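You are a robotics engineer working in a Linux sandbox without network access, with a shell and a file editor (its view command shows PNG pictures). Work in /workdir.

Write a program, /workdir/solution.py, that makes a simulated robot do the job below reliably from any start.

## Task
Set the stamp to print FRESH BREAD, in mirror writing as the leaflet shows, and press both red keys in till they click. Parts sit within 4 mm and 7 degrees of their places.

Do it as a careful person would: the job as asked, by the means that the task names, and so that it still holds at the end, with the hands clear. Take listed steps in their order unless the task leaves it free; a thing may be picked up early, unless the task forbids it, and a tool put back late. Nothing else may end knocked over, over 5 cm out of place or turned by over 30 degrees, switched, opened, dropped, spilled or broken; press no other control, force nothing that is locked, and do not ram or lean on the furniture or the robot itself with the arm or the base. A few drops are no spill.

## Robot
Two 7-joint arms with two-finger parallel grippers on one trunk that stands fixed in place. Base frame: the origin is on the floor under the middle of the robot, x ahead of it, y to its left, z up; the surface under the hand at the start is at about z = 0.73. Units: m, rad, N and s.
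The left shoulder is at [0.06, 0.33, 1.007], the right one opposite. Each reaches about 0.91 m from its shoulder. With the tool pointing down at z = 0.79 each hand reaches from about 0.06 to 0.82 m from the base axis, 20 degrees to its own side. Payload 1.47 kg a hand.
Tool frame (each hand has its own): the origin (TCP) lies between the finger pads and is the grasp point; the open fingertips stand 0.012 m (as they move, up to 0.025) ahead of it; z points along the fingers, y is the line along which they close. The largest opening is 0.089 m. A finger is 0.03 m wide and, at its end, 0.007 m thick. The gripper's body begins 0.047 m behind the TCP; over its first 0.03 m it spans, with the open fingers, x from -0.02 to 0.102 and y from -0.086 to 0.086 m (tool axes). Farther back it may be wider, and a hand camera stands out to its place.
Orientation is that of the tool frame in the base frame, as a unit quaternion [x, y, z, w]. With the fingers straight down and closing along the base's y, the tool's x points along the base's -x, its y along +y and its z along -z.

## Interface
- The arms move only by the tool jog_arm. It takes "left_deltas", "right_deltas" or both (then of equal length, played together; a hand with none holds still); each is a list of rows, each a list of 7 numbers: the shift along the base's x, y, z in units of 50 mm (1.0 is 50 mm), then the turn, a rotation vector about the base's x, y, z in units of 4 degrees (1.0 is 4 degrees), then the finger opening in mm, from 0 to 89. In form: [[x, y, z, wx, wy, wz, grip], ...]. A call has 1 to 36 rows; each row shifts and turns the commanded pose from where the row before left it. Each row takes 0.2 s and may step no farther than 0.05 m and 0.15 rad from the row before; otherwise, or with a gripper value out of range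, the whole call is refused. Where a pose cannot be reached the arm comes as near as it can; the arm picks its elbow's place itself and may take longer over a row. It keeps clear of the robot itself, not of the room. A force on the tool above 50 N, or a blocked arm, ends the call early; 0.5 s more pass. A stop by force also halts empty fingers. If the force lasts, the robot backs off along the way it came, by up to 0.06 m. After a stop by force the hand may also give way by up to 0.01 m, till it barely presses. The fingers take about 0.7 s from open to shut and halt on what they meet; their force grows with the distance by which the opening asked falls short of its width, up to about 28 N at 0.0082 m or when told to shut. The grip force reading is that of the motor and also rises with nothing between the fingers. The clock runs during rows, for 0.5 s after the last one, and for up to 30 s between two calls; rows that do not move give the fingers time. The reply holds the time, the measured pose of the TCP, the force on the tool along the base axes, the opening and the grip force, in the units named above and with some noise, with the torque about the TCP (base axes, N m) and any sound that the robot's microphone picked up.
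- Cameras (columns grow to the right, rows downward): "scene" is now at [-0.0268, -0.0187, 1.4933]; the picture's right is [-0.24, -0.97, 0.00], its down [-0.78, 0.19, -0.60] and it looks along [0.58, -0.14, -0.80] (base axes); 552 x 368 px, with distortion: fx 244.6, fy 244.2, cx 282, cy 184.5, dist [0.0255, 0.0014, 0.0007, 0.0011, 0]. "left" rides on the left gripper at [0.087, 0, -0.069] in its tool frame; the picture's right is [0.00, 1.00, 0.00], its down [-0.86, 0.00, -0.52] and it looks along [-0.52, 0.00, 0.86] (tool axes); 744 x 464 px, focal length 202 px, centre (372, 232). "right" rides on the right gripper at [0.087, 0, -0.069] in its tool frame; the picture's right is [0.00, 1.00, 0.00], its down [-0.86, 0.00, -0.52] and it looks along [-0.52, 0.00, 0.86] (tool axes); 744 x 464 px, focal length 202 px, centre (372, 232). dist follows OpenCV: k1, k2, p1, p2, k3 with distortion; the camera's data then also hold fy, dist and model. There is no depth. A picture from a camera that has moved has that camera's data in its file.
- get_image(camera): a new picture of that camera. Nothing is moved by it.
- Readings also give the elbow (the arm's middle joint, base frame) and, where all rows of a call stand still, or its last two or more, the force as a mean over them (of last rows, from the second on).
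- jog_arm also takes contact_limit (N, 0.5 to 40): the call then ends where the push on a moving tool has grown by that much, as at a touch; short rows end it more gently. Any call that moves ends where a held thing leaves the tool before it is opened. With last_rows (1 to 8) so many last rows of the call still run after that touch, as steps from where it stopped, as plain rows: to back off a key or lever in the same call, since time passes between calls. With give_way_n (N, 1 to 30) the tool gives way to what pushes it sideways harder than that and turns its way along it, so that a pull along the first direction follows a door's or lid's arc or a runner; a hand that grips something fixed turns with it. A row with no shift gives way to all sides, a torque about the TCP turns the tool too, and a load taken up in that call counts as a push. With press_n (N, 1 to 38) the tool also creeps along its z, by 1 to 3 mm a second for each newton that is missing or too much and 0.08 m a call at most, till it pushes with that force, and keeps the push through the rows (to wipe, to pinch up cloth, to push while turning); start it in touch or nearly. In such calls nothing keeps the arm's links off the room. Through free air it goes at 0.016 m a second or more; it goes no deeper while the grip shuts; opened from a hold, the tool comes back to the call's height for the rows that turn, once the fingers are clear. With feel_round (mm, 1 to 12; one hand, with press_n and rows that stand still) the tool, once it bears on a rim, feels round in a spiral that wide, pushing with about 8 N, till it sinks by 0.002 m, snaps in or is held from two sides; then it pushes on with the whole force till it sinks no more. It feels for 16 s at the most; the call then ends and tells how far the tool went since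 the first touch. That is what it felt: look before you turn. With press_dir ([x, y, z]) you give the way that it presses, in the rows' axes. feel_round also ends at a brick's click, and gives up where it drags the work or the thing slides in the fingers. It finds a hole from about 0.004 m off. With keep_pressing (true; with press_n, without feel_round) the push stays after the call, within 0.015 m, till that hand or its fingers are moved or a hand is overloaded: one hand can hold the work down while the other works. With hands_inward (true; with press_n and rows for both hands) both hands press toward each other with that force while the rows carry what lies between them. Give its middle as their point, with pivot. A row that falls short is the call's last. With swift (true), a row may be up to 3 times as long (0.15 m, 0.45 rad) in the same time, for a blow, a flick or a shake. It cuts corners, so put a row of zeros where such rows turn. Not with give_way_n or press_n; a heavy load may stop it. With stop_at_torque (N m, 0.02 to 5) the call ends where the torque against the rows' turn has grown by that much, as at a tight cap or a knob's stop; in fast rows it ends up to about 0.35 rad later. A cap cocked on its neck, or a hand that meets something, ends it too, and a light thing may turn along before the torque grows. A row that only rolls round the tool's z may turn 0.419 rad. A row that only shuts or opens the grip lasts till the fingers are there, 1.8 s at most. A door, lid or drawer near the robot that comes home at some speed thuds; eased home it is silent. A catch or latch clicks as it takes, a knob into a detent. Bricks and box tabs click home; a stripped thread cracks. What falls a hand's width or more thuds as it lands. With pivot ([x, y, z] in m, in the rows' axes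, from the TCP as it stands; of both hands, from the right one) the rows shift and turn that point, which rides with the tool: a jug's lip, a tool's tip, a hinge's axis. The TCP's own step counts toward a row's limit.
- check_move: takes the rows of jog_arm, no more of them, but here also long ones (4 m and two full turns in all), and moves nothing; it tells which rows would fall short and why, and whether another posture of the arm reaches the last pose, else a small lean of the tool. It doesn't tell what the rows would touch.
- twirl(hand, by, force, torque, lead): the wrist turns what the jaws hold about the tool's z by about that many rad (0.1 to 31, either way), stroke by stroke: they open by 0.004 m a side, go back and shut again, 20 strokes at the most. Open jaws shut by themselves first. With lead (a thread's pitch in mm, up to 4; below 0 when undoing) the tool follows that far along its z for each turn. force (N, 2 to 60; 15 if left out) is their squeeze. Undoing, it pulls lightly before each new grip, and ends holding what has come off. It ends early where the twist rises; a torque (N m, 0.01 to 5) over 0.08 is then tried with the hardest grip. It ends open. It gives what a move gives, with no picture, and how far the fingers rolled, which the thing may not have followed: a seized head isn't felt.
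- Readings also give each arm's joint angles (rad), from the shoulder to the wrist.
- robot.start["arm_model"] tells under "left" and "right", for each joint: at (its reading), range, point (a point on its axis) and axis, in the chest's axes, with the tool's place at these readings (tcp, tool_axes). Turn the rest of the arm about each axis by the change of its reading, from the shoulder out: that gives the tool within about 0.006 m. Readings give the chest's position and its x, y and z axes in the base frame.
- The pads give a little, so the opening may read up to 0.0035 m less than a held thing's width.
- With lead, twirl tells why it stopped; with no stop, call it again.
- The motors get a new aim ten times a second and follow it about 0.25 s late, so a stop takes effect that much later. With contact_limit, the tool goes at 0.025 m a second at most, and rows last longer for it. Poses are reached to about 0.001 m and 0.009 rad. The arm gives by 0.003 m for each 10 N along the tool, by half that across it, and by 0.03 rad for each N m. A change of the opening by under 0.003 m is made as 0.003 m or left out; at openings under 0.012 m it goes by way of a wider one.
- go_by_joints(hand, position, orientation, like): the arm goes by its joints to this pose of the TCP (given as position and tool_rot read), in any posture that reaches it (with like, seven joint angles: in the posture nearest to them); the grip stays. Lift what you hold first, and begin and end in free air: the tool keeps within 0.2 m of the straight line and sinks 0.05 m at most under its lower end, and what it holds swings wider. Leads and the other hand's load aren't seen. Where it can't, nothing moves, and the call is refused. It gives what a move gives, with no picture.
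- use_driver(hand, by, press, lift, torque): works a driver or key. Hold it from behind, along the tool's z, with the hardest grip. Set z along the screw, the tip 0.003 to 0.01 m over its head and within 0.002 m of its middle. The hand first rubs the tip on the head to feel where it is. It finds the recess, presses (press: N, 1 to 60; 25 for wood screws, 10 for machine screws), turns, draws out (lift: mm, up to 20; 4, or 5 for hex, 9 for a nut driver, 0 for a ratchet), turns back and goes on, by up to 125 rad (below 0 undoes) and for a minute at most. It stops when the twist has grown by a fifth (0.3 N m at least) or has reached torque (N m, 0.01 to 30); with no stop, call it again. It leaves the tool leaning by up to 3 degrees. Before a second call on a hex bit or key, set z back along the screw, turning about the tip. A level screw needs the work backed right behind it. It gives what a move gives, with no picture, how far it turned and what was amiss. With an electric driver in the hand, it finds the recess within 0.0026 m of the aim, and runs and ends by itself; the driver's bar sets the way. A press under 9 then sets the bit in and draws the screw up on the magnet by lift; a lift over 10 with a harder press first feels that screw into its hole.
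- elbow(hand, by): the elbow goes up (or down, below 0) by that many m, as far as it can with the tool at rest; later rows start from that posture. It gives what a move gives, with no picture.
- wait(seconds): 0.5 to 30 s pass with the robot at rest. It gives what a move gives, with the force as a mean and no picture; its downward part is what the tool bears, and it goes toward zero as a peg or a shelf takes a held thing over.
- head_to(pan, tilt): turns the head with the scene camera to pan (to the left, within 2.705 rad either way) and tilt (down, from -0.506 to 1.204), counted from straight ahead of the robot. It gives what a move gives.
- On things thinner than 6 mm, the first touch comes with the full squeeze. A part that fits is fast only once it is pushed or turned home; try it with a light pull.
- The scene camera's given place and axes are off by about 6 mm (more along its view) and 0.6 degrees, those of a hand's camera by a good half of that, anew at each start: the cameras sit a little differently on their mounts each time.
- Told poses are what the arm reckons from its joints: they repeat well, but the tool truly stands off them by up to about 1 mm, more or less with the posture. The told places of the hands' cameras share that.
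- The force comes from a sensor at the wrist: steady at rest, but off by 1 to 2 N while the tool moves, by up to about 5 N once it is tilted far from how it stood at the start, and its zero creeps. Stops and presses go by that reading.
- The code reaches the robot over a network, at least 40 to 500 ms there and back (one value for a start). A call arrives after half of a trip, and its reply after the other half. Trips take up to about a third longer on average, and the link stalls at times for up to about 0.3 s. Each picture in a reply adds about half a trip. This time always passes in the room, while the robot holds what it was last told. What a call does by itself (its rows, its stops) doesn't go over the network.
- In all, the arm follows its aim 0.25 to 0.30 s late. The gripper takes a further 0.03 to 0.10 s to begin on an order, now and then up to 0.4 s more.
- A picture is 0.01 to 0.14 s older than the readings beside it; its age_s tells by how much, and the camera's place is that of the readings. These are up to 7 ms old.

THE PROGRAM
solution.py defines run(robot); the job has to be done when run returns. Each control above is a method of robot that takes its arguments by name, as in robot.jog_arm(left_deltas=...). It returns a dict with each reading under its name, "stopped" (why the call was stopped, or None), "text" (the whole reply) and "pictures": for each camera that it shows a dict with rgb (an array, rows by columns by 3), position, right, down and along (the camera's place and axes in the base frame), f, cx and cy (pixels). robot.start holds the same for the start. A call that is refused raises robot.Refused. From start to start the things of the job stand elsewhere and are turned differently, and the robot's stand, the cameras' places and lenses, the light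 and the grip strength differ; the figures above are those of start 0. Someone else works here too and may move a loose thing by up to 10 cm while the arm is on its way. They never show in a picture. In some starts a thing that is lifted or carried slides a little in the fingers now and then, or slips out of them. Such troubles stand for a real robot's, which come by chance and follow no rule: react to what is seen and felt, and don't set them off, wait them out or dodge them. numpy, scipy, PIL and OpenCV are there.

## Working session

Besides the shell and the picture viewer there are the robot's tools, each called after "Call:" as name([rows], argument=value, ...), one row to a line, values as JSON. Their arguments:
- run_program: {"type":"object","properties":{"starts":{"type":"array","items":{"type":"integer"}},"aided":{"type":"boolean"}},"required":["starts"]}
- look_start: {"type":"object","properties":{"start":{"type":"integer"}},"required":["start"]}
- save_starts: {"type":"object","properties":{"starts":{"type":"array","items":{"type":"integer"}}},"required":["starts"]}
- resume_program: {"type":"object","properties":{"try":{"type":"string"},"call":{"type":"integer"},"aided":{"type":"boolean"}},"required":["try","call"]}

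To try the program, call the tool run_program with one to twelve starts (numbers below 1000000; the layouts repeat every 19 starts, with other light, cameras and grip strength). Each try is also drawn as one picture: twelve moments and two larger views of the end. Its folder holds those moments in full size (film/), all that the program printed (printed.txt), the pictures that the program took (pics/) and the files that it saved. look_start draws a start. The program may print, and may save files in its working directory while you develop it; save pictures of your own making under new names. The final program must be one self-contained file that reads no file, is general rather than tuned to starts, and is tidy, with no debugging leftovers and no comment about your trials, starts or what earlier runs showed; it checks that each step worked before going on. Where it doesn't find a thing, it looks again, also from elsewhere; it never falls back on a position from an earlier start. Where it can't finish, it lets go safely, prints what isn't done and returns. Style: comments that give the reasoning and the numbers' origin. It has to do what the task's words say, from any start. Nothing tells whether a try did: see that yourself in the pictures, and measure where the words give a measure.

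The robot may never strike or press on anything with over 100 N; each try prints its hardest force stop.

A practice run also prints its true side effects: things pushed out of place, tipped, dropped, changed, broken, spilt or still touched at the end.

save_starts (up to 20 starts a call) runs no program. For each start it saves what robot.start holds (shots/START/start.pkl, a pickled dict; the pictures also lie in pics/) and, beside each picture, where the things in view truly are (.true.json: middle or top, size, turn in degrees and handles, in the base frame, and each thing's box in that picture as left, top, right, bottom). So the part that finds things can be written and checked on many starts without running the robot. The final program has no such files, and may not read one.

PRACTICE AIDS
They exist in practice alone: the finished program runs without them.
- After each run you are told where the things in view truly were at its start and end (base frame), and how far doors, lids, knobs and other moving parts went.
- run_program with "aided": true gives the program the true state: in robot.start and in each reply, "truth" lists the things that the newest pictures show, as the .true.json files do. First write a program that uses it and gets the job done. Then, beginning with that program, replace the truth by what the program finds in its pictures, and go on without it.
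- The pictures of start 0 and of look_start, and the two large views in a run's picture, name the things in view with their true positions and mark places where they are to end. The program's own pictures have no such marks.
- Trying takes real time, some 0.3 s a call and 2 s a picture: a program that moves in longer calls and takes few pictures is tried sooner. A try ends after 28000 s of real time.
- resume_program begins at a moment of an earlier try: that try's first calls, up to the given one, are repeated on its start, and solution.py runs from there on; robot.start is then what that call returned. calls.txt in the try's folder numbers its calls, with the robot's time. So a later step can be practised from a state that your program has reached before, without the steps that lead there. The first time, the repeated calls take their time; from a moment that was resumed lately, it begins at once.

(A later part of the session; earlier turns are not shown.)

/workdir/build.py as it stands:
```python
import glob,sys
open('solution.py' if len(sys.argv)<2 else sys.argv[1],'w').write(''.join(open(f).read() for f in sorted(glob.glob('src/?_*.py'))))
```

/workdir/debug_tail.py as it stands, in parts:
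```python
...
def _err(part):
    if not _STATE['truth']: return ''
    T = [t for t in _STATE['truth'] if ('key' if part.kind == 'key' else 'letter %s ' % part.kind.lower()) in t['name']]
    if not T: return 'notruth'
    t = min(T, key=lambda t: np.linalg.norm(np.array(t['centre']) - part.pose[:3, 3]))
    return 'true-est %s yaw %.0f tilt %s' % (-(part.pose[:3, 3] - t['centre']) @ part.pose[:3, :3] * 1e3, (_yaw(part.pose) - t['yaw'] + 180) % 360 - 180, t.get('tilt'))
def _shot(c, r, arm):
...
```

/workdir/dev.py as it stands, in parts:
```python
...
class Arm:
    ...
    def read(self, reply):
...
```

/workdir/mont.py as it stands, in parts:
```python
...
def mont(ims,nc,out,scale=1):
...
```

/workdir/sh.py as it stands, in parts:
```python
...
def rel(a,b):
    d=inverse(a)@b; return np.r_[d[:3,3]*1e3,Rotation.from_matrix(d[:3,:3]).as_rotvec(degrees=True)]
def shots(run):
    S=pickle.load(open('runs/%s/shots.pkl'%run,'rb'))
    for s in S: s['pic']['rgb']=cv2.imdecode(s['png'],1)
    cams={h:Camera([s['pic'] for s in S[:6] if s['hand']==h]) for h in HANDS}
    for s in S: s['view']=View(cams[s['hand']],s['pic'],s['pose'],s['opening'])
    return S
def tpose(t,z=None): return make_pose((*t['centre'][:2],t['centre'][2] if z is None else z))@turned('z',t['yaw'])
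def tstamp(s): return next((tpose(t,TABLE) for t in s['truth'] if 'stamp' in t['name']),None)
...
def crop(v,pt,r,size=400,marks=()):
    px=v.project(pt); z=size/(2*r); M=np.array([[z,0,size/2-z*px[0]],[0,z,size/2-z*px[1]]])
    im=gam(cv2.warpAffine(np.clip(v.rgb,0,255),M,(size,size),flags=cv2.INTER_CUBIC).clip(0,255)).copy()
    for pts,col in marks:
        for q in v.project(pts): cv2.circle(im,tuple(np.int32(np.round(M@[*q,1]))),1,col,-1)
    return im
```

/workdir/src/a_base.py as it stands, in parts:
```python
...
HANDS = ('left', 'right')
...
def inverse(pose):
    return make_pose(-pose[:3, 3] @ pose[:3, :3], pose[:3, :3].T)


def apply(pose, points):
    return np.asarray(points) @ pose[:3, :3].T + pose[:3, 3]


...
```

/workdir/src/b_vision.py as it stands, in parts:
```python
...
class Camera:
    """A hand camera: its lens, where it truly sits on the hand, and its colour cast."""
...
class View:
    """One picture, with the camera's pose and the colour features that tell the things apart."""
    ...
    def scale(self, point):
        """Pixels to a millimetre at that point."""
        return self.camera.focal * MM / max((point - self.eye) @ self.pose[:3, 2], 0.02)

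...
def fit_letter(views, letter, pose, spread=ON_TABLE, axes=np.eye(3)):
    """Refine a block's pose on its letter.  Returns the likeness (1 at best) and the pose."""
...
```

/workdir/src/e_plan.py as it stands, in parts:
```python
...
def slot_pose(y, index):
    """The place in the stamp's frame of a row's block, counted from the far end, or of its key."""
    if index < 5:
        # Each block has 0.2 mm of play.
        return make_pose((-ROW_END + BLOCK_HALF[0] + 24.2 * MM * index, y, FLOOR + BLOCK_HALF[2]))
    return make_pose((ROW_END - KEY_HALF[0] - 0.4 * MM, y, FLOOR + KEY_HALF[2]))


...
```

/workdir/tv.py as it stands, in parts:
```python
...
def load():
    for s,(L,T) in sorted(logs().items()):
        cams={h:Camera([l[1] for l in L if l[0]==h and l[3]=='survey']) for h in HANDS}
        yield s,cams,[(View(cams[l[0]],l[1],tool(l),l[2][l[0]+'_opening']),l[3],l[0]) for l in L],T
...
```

```bash
cd /workdir && f(){ grep -h "INDUCED\|STRAY\|NOT \|stopped\|DROPPED\|  sits\|pressed\|Error\|\] pick\|lower" $1/log.txt | sed 's/array(//g; s/true-est//; s/ \+/ /g' | cut -c1-150; }; f runs/017_start15 | sed -n '/^\[1013 /,$p' | head -16; echo ...; f runs/017_start15 | tail -5; echo; grep -n "above 50\|force on\|stopped" runs/017_start10/log.txt | cut -c1-200; for r in 10 13 14 15; do echo $r $(grep -c "NOT PICKED" runs/017_start$r/log.txt) $(grep -c "STRAY" runs/017_start$r/log.txt) $(tail -1 runs/017_start$r/log.txt); done
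```

```text
[1013 1714] NOT SITTING [ -0.9 -0.7 -28.8] yaw 0 tilt 59
...
[995 1690] lower 1.5 [0.6 0.5] F [-0.4 1. -0.7]
[1001 1698] pick key left (501 -19 742|91 l-0) (501 -10 769|-89 l0)
[1003 1703] lower 0.4 [-0.1 0.2] F [-0.6 0.1 -0.8]
[1008 1709] INDUCED mode 0 [0. 0. 0.] [0 0 0]
[1013 1714] NOT SITTING [ -0.9 -0.7 -28.8] yaw 0 tilt 59

104:[291 501]    jog_arm stopped in row 2 (left hand): the force on the tool passed its limit at 50 N (the readings are from after the stop); the commanded pose is now the measured one []
10 4 27 [1370 2343] end cpu 192 real 1146
13 7 24 [1167 2007] end cpu 177 real 976
14 1 24 [1259 2183] end cpu 179 real 1030
15 7 19 [1502 2491] end cpu 166 real 1144
```

```bash
cd /workdir && sed -n '/^\[1013 /,$p' runs/017_start15/log.txt | grep -v "stamp True" | cut -c1-150 | head -12; echo; sed -n 92,112p runs/017_start10/log.txt | sed 's/array(//g; s/true-est//; s/ \+/ /g'| cut -c1-170; echo;  grep -h "INDUCED\|STRAY\|NOT \|stopped\|DROPPED\|  sits\|pressed\|Error\|\] pick\|lower [3-9]\|lower [0-9][0-9]" runs/017_start10/log.txt | sed 's/array(//g; s/true-est//; s/ \+/ /g' | cut -c1-150 | sed -n '/pick D/,$p' | head -70
```

```text
[1013 1714]   NOT SITTING true-est [ -0.9  -0.7 -28.8] yaw 0 tilt 59
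[1027 1737]   STOCK gone [] new ['key(838 -220 742|-142 l-0)']
[1033 1746] doubt True 0
[1054 1775] survey NP (686 -118 730|157 l-0) [np.True_, np.True_]
[1070 1807]   STOCK gone [] new ['key(838 -222 742|-150 l-0)']
[1076 1816] doubt True 0
[1097 1843] survey NP (686 -118 730|157 l-0) [np.True_, np.True_]
[1113 1874]   STOCK gone [] new ['key(838 -222 742|-150 l-0)']
[1119 1882] doubt True 0
[1140 1911] survey NP (686 -118 730|157 l-0) [np.True_, np.True_]
[1156 1941]   STOCK gone [] new ['key(838 -222 742|-150 l-0)']
[1162 1949] doubt True 0

[262 446] pick R left (707 110 743|49 l-0) (711 114 769|-131 l0)
[264 451] lower -0.4 [-0.5 -0.3] F [-0.3 -0.5 -0.1]
[266 454] picked 30.0
[269 460] grasp UNSEEN [ 0.1 -0.5 0.4] yaw -0 tilt 0 (618 86 855|90 l0)
[269 460] stamp True [ 0.2 0.1 -0.1]
[270 461] INDUCED mode 2 [-28.8 -7.7 0. ] [ 2.7 -2.4 -7.2]
[274 465] stamp True [-0. 0. -0.]
[274 465] NOT SITTING [-40.1 -37.5 -56.9] yaw 82 tilt 90
[286 486] stamp True [-0.1 -0.2 -0. ]
[286 486] STRAY 5 1051 [('R', '(561 133 775|0 l90)', 'up', [-1., 0., 0.]), '', [-24.9, -30.8, 44.6]), ' [ 0.6 -0.1 0.1] yaw 179 tilt 90')]
[288 495] pick R left (561 133 775|0 l90) (566 147 799|70 l30)
[290 500] lower -0.3 [-0.1 -0.2] F [-0.9 -0.1 2.1]
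[291 501] jog_arm stopped in row 2 (left hand): the force on the tool passed its limit at 50 N (the readings are from after the stop); the commanded pose is now the measu
[292 502] jog_arm None ['stops so far: 1, the hardest at 50 N']
[292 502] NOT PICKED 49.6
[293 504] jog_arm None ['stops so far: 1, the hardest at 50 N']
[294 505] jog_arm None ['stops so far: 1, the hardest at 50 N']
[295 505] stamp True [ 1.4 1.5 -0.1]
[295 505] NOT SITTING [ -0.4 -8.7 -14.8] yaw -180 tilt 83
[296 508] go_by_joints None ['stops so far: 1, the hardest at 50 N']
[297 511] go_by_joints None ['stops so far: 1, the hardest at 50 N']

[498 838] pick D left (454 144 743|-136 l-0) (450 140 769|44 l0)
[505 850] INDUCED mode 2 [ 47.8 -33.8 0. ] [ 4.9 -2.6 -12.6]
[521 875] STRAY 5 817 [('D', '(738 218 742|0 l90)', 'up', [-1., 0., 0.]), '', [-111.3, 143.7, 12. ]), ' [ 0. -0.1 2.1] yaw 17 tilt 90')]
[523 885] pick D left (738 218 742|0 l90) (738 218 758|-168 l0)
[548 935] STRAY 5 911 [('D', '(461 180 742|0 l90)', 'up', [-1., 0., 0.]), '', [ -72.9, -132.9, 12. ]), ' [ 0. -0.2 1.2] yaw 1 tilt 90')]
[553 948] pick D left (461 180 742|0 l90) (443 180 758|-1 l-60)
[570 977] pick D left (460 180 743|-91 l-0) (460 174 769|89 l0)
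[584 997] sits [ 0.5 -0.1 0.5] yaw -0 tilt 0
[587 1002] pick A left (656 -41 743|153 l-0) (650 -38 769|-27 l0)
[594 1015] INDUCED mode 1 [ 1.7 14.3 0. ] [-0.6 -4.7 0.3]
[598 1018] NOT SITTING [ 1.6 19.6 -41.2] yaw 1 tilt 36
[610 1040] STRAY 5 320 [('A', '(587 150 782|172 l-0)', 'up', [ 0., -1., 0.]), '', [-43.7, -6.6, 51.8]), ' [-6.7 -9.2 -2.5] yaw -97 tilt 36')]
[612 1052] pick A left (587 150 782|172 l-0) (585 132 811|82 l-60)
[639 1096] STRAY 5 1001 [('A', '(454 148 742|0 l90)', 'up', [-1., 0., 0.]), '', [ -42.7, -136.3, 12. ]), ' [ 0. -0.3 1.1] yaw 158 tilt 90')]
[641 1107] pick A left (454 148 742|0 l90) (454 148 758|117 l0)
[665 1150] STRAY 5 945 [('A', '(441 140 742|0 l90)', 'up', [-1., 0., 0.]), '', [ -34.5, -149.7, 12. ]), ' [ 0. -0.4 1.5] yaw 7 tilt 90')]
[669 1161] pick A left (441 140 742|0 l90) (422 140 758|0 l-60)
[686 1190] pick A left (441 139 743|-89 l-0) (441 133 769|91 l0)
[700 1210] sits [ 2.5 -0.5 0.5] yaw 0 tilt 0
[702 1213] pick E left (495 277 743|-171 l-0) (489 276 769|9 l0)
[709 1226] INDUCED mode 0 [0. 0. 0.] [0 0 0]
[714 1230] NOT SITTING [ 42.4 0.6 -31.4] yaw 180 tilt 180
[726 1252] STRAY 5 867 [('E', '(566 74 770|-87 l-0)', 'up', [ 0., 0., -1.]), '', [ 34.1, -26.1, 39.7]), ' [-0.4 -0.5 -0.3] yaw -178 tilt 180')]
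[730 1263] pick E left (566 74 770|-87 l-0) (548 73 795|3 l-60)
[756 1306] STRAY 5 925 [('E', '(501 279 745|88 l-0)', 'up', [ 0., -1., 0.]), '', [-173.1, -86.5, 15. ]), ' [0.5 0. 1.4] yaw -3 tilt 90')]
[761 1320] pick E left (501 279 745|88 l-0) (483 280 758|-2 l-60)
[778 1348] pick E left (500 280 743|89 l-0) (500 286 769|-91 l0)
[793 1372] sits [ 2.2 -0.1 0.5] yaw -1 tilt 0
[795 1376] pick R left (628 388 743|168 l-0) (622 389 769|-12 l0)
[802 1388] INDUCED mode 2 [9.5 2.9 0. ] [ 1.7 2. 10.4]
[806 1392] NOT SITTING [ 12.8 44.8 -58.2] yaw 10 tilt 0
[818 1414] STRAY 5 1112 [('R', '(505 -65 742|0 l90)', 'up', [-1., 0., 0.]), '', [171.7, -88.6, 12. ]), ' [0. 0. 1.7] yaw -101 tilt 90')]
[820 1422] pick R left (505 -65 742|0 l90) (520 -65 762|0 l30)
[842 1459] pick R right (499 -200 743|120 l-0) (496 -195 769|-60 l0)
[856 1481] sits [-0.9 -0.2 0.5] yaw -0 tilt 0
[860 1489] pick B left (589 234 743|-21 l-0) (594 231 769|159 l0)
[867 1500] INDUCED mode 1 [ 6.5 -4.3 0. ] [ 8.5 -3.5 -2.2]
[871 1504] NOT SITTING [ 20.2 -11.4 -52.8] yaw -28 tilt 91
[883 1525] STRAY 5 760 [('B', '(567 54 772|0 l90)', 'up', [-1., 0., 0.]), '', [ 53.5, -25. , 41.8]), ' [-3.2 -0. 0.4] yaw 62 tilt 91')]
[886 1537] pick B left (567 54 772|0 l90) (552 44 801|34 l-60)
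[890 1544] NOT PICKED 50.4
[894 1547] NOT SITTING [-3.2 1.4 0.1] yaw 54 tilt 94
[908 1571] STRAY 5 761 [('B', '(568 54 772|0 l90)', 'up', [-1., 0., 0.]), '', [ 52.6, -25.7, 41.6]), ' [-3.4 1.2 0.4] yaw 54 tilt 94')]
[914 1586] pick B right (568 54 772|0 l90) (552 44 800|34 l-60)
[918 1594] NOT PICKED 50.4
[922 1598] NOT SITTING [-3.4 -2.1 -1.8] yaw 63 tilt 92
[936 1622] STRAY 5 733 [('B', '(568 57 770|0 l90)', 'up', [-1., 0., 0.]), '', [ 49.5, -25.6, 40. ]), ' [-5. 0.2 0.5] yaw 63 tilt 92')]
[938 1630] pick B left (568 57 770|0 l90) (548 48 803|-155 l30)
[942 1638] NOT PICKED 50.4
[946 1642] NOT SITTING [-4. -0.2 -0.9] yaw 76 tilt 90
[958 1661] STRAY 5 654 [('B', '(571 59 774|0 l90)', 'up', [-1., 0., 0.]), '', [ 48.3, -24.5, 44.5]), ' [0.5 0.7 2.2] yaw 76 tilt 90')]
[960 1669] pick B left (571 59 774|0 l90) (571 59 794|-86 l0)
[968 1684] lower 9.5 [-0. 0.7] F [-0.2 -0.3 -0.3]
[984 1708] STRAY 5 897 [('B', '(481 -43 742|0 l90)', 'up', [-1., 0., 0.]), '', [ 146.5, -118.3, 12. ]), ' [0. 0.2 1.2] yaw -96 tilt 90')]
[987 1720] pick B left (481 -43 742|0 l90) (463 -43 758|0 l-60)
[1002 1746] pick B left (479 -40 743|91 l-0) (479 -34 769|-89 l0)
[1016 1768] sits [0.2 0.5 0.5] yaw 0 tilt 0
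[1026 1786] pick key left (718 54 738|152 l-90) (717 51 760|62 l-10)
[1040 1810] pick key left (479 -40 738|0 l-90) (495 -40 762|1 l30)
[1060 1840] pick key left (480 -40 742|151 l-0) (473 -35 769|-29 l0)
[1067 1853] INDUCED mode 3 [20.3 -2.6 0. ] [ -0.3 -0.4 -15.3]
[1071 1857] NOT SITTING [ 1.1 -22.7 -55.1] yaw -16 tilt 155
[1083 1878] STRAY 5 335 [('key', '(570 46 768|-88 l-0)', 'up', [0., 0., 1.]), 'slot', [ 60.5, -26. , 38. ]), ' [-0.5 0.9 5. ] yaw -1 tilt 155')]
[1088 1890] lower 9.0 [0.6 0.1] F [-0.4 -0.4 0.2]
[1114 1925] STRAY 5 303 [('key', '(572 46 768|-87 l-0)', 'up', [0., 0., 1.]), 'slot', [ 60.5, -26. , 38. ]), ' [0.9 2.3 4. ] yaw -0 tilt 159')]
[1114 1925] NOT CLICKED
[1122 1943] lower 7.3 [-0. -0.3] F [-0.4 -1.2 0.5]
[1150 1984] STRAY 5 317 [('key', '(573 46 768|-87 l-0)', 'up', [0., 0., 1.]), 'slot', [ 60.5, -26. , 38. ]), ' [-0.5 2. 4. ] yaw -0 tilt 159')]
[1150 1984] NOT CLICKED
[1155 1996] lower 7.7 [-0.3 0.6] F [-1.1 0. 0. ]
```

```bash
cd /workdir && cat > t16.py <<'E'
from sh import *
import os
A=[]
for run in ('017_start10','017_start13'):
    L=open('runs/'+run+'/log.txt').read(); SS=shots(run)
    for n in map(int,re.findall(r'\[(\d+) \d+\]   STRAY 5',L)):
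        S=[s for s in SS if s['n']<=n][-5:]; st=tstamp(S[-1])
        if st is None or np.linalg.norm(S[0]['view'].eye[:2]-st[:2,3])>.15: continue
        V=[S[2]['view'],S[4]['view']]
        for t in S[-1]['truth']:
            if 'letter' in t['name'] and .768<t['centre'][2]<.777 and t.get('tilt',0)<20:
                l=apply(inverse(st),t['centre']); slot=slot_pose(np.sign(l[1])*.026,int(np.clip(round((l[0]+.0569)/.0242),0,4)))
                k,p=fit_letter(V,t['name'][7].upper(),st@slot,(3,3,3,0,0,5)); r=rel(st@slot,p)
                A.append((k,*r[[0,1,2,5]]))
                if k<.85 or abs(r[2])>1.5 or t['centre'][2]>.7715: print(run,n,t['name'][7],'%.2f'%k,r[[0,1,2,5]],t['centre'][2],t.get('tilt'),(l-slot[:3,3])*1e3)
A=np.array(A); print(len(A),np.median(A,0),np.std(A[A[:,0]>.85],0))
E
python3 t16.py; grep -h "stamp True\|stamp False" runs/017_*/log.txt | sed 's/[][]/ /g' | awk '{if ($4=="False"|| $5*$5+$6*$6>16) print}' | head -20
```

```text
 1250 2144    stamp True  -3.9  3.8  0.2 
 279 517    stamp False  0. 0. 0. 
 293 543    stamp True  -11.7   4.6   3.6 
 304 569    stamp False  0. 0. 0. 
 318 595    stamp True  -15.1   5.4   3.9 
 77 126    stamp False  0. 0. 0. 
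 476 836    stamp True   5.9 -3.8  1.7 bash:  4153 Killed                     python3 t16.py
```

```bash
cd /workdir && python3 - <<'E'
s=open('sh.py').read()
i=s.index('def shots(run)'); j=s.index('def tpose')
s=s[:i]+'''class Shot(dict):
    def __missing__(s,k):
        if k=='rgbpic': return dict(s['pic'],rgb=cv2.imdecode(s['png'],1))
        if k=='view': return View(s['cams'][s['hand']],s['rgbpic'],s['pose'],s['opening'])
        raise KeyError(k)
def shots(run):
    S=[Shot(s) for s in pickle.load(open('runs/%s/shots.pkl'%run,'rb'))]
    cams={h:Camera([s['rgbpic'] for s in S[:6] if s['hand']==h]) for h in HANDS}
    for s in S: s['cams']=cams
    return S
'''+s[j:]
open('sh.py','w').write(s)
E
python3 t16.py; grep -A14 "^\[26[0-9] .*pick" runs/017_start13/log.txt | sed 's/array(//g; s/true-est//; s/ \+/ /g' | cut -c1-150 | head -40
```

```text
017_start10 159 h 0.82 [ 0.2 -0.1  0.9  1.2] 0.77 0 [-0.1  0.   0.5]
017_start10 548 r 0.97 [-1.6  2.4 -2.3  0.7] 0.77 0 [-0.7  0.   0.5]
017_start10 548 f 0.98 [-1.6  3.3 -2.8 -0.7] 0.77 0 [-0.9  0.   0.5]
017_start10 610 h 0.72 [-0.1  0.3  0.9  0.5] 0.77 0 [-0.1  0.   0.5]
017_start10 610 s 0.83 [-0.7  0.4  0.5 -0.7] 0.77 0 [-0.3  0.   0.5]
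017_start10 610 d 0.71 [-0.4 -0.6  0.5  0.8] 0.77 0 [-0.1 -0.   0.5]
017_start10 883 a 0.97 [-2.   0.4  4.2  0.7] 0.77 0 [ 0.2 -0.4  0.5]
017_start10 908 s 0.98 [ 0.6  0.5 -2.3 -0.8] 0.77 0 [-0.4  0.2  0.5]
017_start10 908 a 0.97 [-2.1 -0.1  3.  -0.1] 0.77 0 [-0.2  0.1  0.5]
017_start10 936 a 0.97 [-2.5  0.2  3.4 -0.7] 0.77 0 [-0.2  0.1  0.5]
017_start10 958 h 0.97 [-0.3 -1.1  1.8 -0. ] 0.77 0 [ 0.7 -1.   0.5]
017_start10 958 a 0.98 [-1.5 -0.3  3.7  0.7] 0.77 0 [ 0.7 -0.9  0.5]
017_start10 1083 a 0.98 [-0.7  0.   1.8  0.5] 0.77 0 [0.8 0.1 0.5]
017_start10 1114 a 0.97 [-2.3  0.7  3.8 -0.2] 0.77 0 [-0.7 -0.3  0.5]
017_start10 1114 e 0.99 [ 1.1  0.9 -2.4 -0.8] 0.77 0 [-0.2 -0.5  0.5]
017_start10 1150 a 0.98 [-1.9  0.5  3.8  0.4] 0.77 0 [0.3 0.7 0.5]
017_start10 1150 e 0.99 [ 0.9  0.5 -1.9  0.1] 0.77 0 [-0.1  0.5  0.5]
017_start10 1181 a 0.97 [-2.   0.7  4.   0.3] 0.77 0 [0.3 0.7 0.5]
017_start10 1181 e 0.98 [ 0.9  1.  -2.1 -0.4] 0.77 0 [-0.1  0.5  0.5]
017_start10 1212 s 0.98 [-0.1 -0.3 -1.5 -0.1] 0.77 0 [-0.  -1.3  0.5]
017_start10 1212 a 0.98 [-2.  -0.1  3.9  0.4] 0.77 0 [ 0.3 -0.3  0.5]
017_start10 1212 e 0.98 [ 0.8  0.4 -2.7  0.7] 0.77 0 [-0.2 -0.5  0.5]
017_start10 1250 s 0.97 [ 0.3  0.7 -1.5 -1. ] 0.77 0 [0.5 0.3 0.5]
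017_start10 1250 a 0.98 [-1.4  0.7  2.2 -0.4] 0.77 0 [-0.2  0.2  0.5]
017_start10 1250 e 0.98 [ 0.7  0.7 -1.6  0.3] 0.77 0 [ 0.3 -0.4  0.5]
017_start10 1282 s 0.98 [ 0.5 -0.  -1.6 -0.7] 0.77 0 [ 0.4 -0.7  0.5]
017_start10 1282 a 0.97 [-1.7  0.1  3.7  0.3] 0.77 0 [-0.2 -0.8  0.5]
017_start10 1282 e 0.98 [ 1.8  0.6 -3.4  0.1] 0.77 0 [ 0.3 -0.4  0.5]
017_start13 375 h 0.99 [ 0.7 -1.2 -1.8  0.2] 0.77 0 [-0.2 -0.8  0.5]
017_start13 434 h 0.99 [ 0.4 -1.  -1.8  0.1] 0.77 0 [-0.2 -0.8  0.5]
017_start13 507 h 0.99 [ 0.4 -1.5 -3.1 -0.2] 0.77 0 [-0.2 -0.8  0.5]
017_start13 507 s 0.97 [ 0.6 -1.4 -3.  -0.2] 0.77 0 [-0.  -0.2  0.5]
017_start13 639 f 0.98 [-0.8  1.4 -4.4 -0.7] 0.77 0 [-1.3  0.3  0.5]
017_start13 698 f 0.97 [ 0.2  0.1 -3.  -0.3] 0.77 0 [ 0.7 -0.   0.5]
017_start13 775 a 0.98 [ 0.  -0.5 -1.5 -0.2] 0.77 0 [-0.8 -0.1  0.5]
017_start13 867 h 0.99 [ 1.5  0.1 -2.4 -0.3] 0.77 0 [0.3 0.2 0.5]
017_start13 955 h 0.99 [ 1.   0.8 -2.7 -0.7] 0.77 0 [0.5 1.2 0.5]
017_start13 955 d 0.98 [ 0.5 -0.1 -2.9 -1. ] 0.77 0 [0.2 0.6 0.5]
017_start13 1081 r 0.96 [ 0.2  1.4  1.6 -0.2] 0.77 0 [-0.3  0.9  0.5]
017_start13 1081 a 0.99 [-0.3  1.5  1.6 -0.1] 0.77 0 [-0.6  0.9  0.5]
017_start13 1081 r 0.97 [-0.6  1.8  1.7  0.1] 0.77 0 [-0.5  0.3  0.5]
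017_start13 1081 b 0.93 [-1.2  1.4  1.9  0.5] 0.77 0 [-1.4  0.7  0.5]
017_start13 1148 h 0.99 [ 1.   0.4 -2.9 -0.3] 0.77 0 [-0.   0.2  0.5]
017_start13 1148 s 0.99 [ 0.8  0.5 -1.8 -1.3] 0.77 0 [0.1 0.8 0.5]
017_start13 1148 e 0.99 [ 1.7  0.5 -2.9 -0.7] 0.77 0 [0.1 0.4 0.5]
017_start13 1148 d 0.98 [ 0.6 -0.3 -2.3 -0.9] 0.77 0 [-0.2  0.7  0.5]
017_start13 1148 e 0.98 [ 0.6 -0.8 -2.3 -0.2] 0.77 0 [-0.2 -0.   0.5]
223 [ 1.  -0.   0.1  0.2  0.1] [0.  0.9 0.7 1.4 0.7]
```

```bash
cd /workdir && awk -F'[][ ]' '$2>=262 && $2<=320' runs/017_start13/log.txt | sed 's/array(//g; s/true-est//; s/ \+/ /g' | cut -c1-150 | head -40; cat > t17.py <<'E'
from sh import *
run=sys.argv[1]; SS=shots(run); ims=[]
for n in map(int,sys.argv[2:]):
    S=[s for s in SS if s['n']<=n][-5:]; st=tstamp(S[-1]); pt=apply(st,(0,0,.04))
    for s in S[:1]+S[2:]:
        v=s['view']; ims.append(crop(v,pt,95*v.scale(pt),250))
mont(ims,4,'v/a.png')
E
python3 t17.py 017_start13 272 293; python3 -c "
import cv2; a=cv2.imread('v/a.png'); cv2.imwrite('v/b.png',a)"; python3 t17.py 017_start10 883 1083;  python3 -c "
import cv2,numpy as np; cv2.imwrite('v/a.png',np.vstack([cv2.imread('v/b.png'),cv2.imread('v/a.png')]))"
```

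```text
[268 494] stamp True [ 0.3 -1.6 -0.1]
[268 494] STRAY 5 689 [('S', '(523 -93 773|0 l90)', 'up', [-1., 0., 0.]), '', [-28. , 27. , 42.7]), ' [-1.3 -0.3 0.8] yaw 175 tilt 90')]
[272 507] pick S left (523 -93 773|0 l90) (530 -76 795|-114 l-60)
[274 511] lower 0.1 [0.5 0. ] F [ 0.9 0.1 -0.4]
[276 514] NOT PICKED 49.6
[279 517] stamp False [0. 0. 0.]
[279 517] NOT SITTING [-2.3 -0.3 18.2] yaw 172 tilt 90
[293 543] stamp True [-11.7 4.6 3.6]
[293 543] STRAY 5 589 [('S', '(517 -110 771|0 l90)', 'up', [-1., 0., 0.]), '', [-31.1, 29.9, 41.1]), ' [-3.9 -2.3 0.7] yaw 172 tilt 90')]
[297 558] pick S left (517 -110 771|0 l90) (524 -93 795|-111 l-60)
[299 563] lower -0.4 [0.2 0.2] F [ 1. 0.2 -0.5]
[301 566] NOT PICKED 50.1
[304 569] stamp False [0. 0. 0.]
[304 569] NOT SITTING [ 0.1 8.5 14.8] yaw 172 tilt 90
[318 595] stamp True [-15.1 5.4 3.9]
[318 595] STRAY 5 568 [('S', '(520 -125 772|-79 l-0)', 'up', [ 0., 0., -1.]), '', [-29.7, 25.5, 41.8]), ' [ 1.7 -0.1 0.8] yaw 93 tilt 90')]
[320 604] pick S right (520 -125 772|-79 l-0) (516 -106 795|-79 l-60)
```

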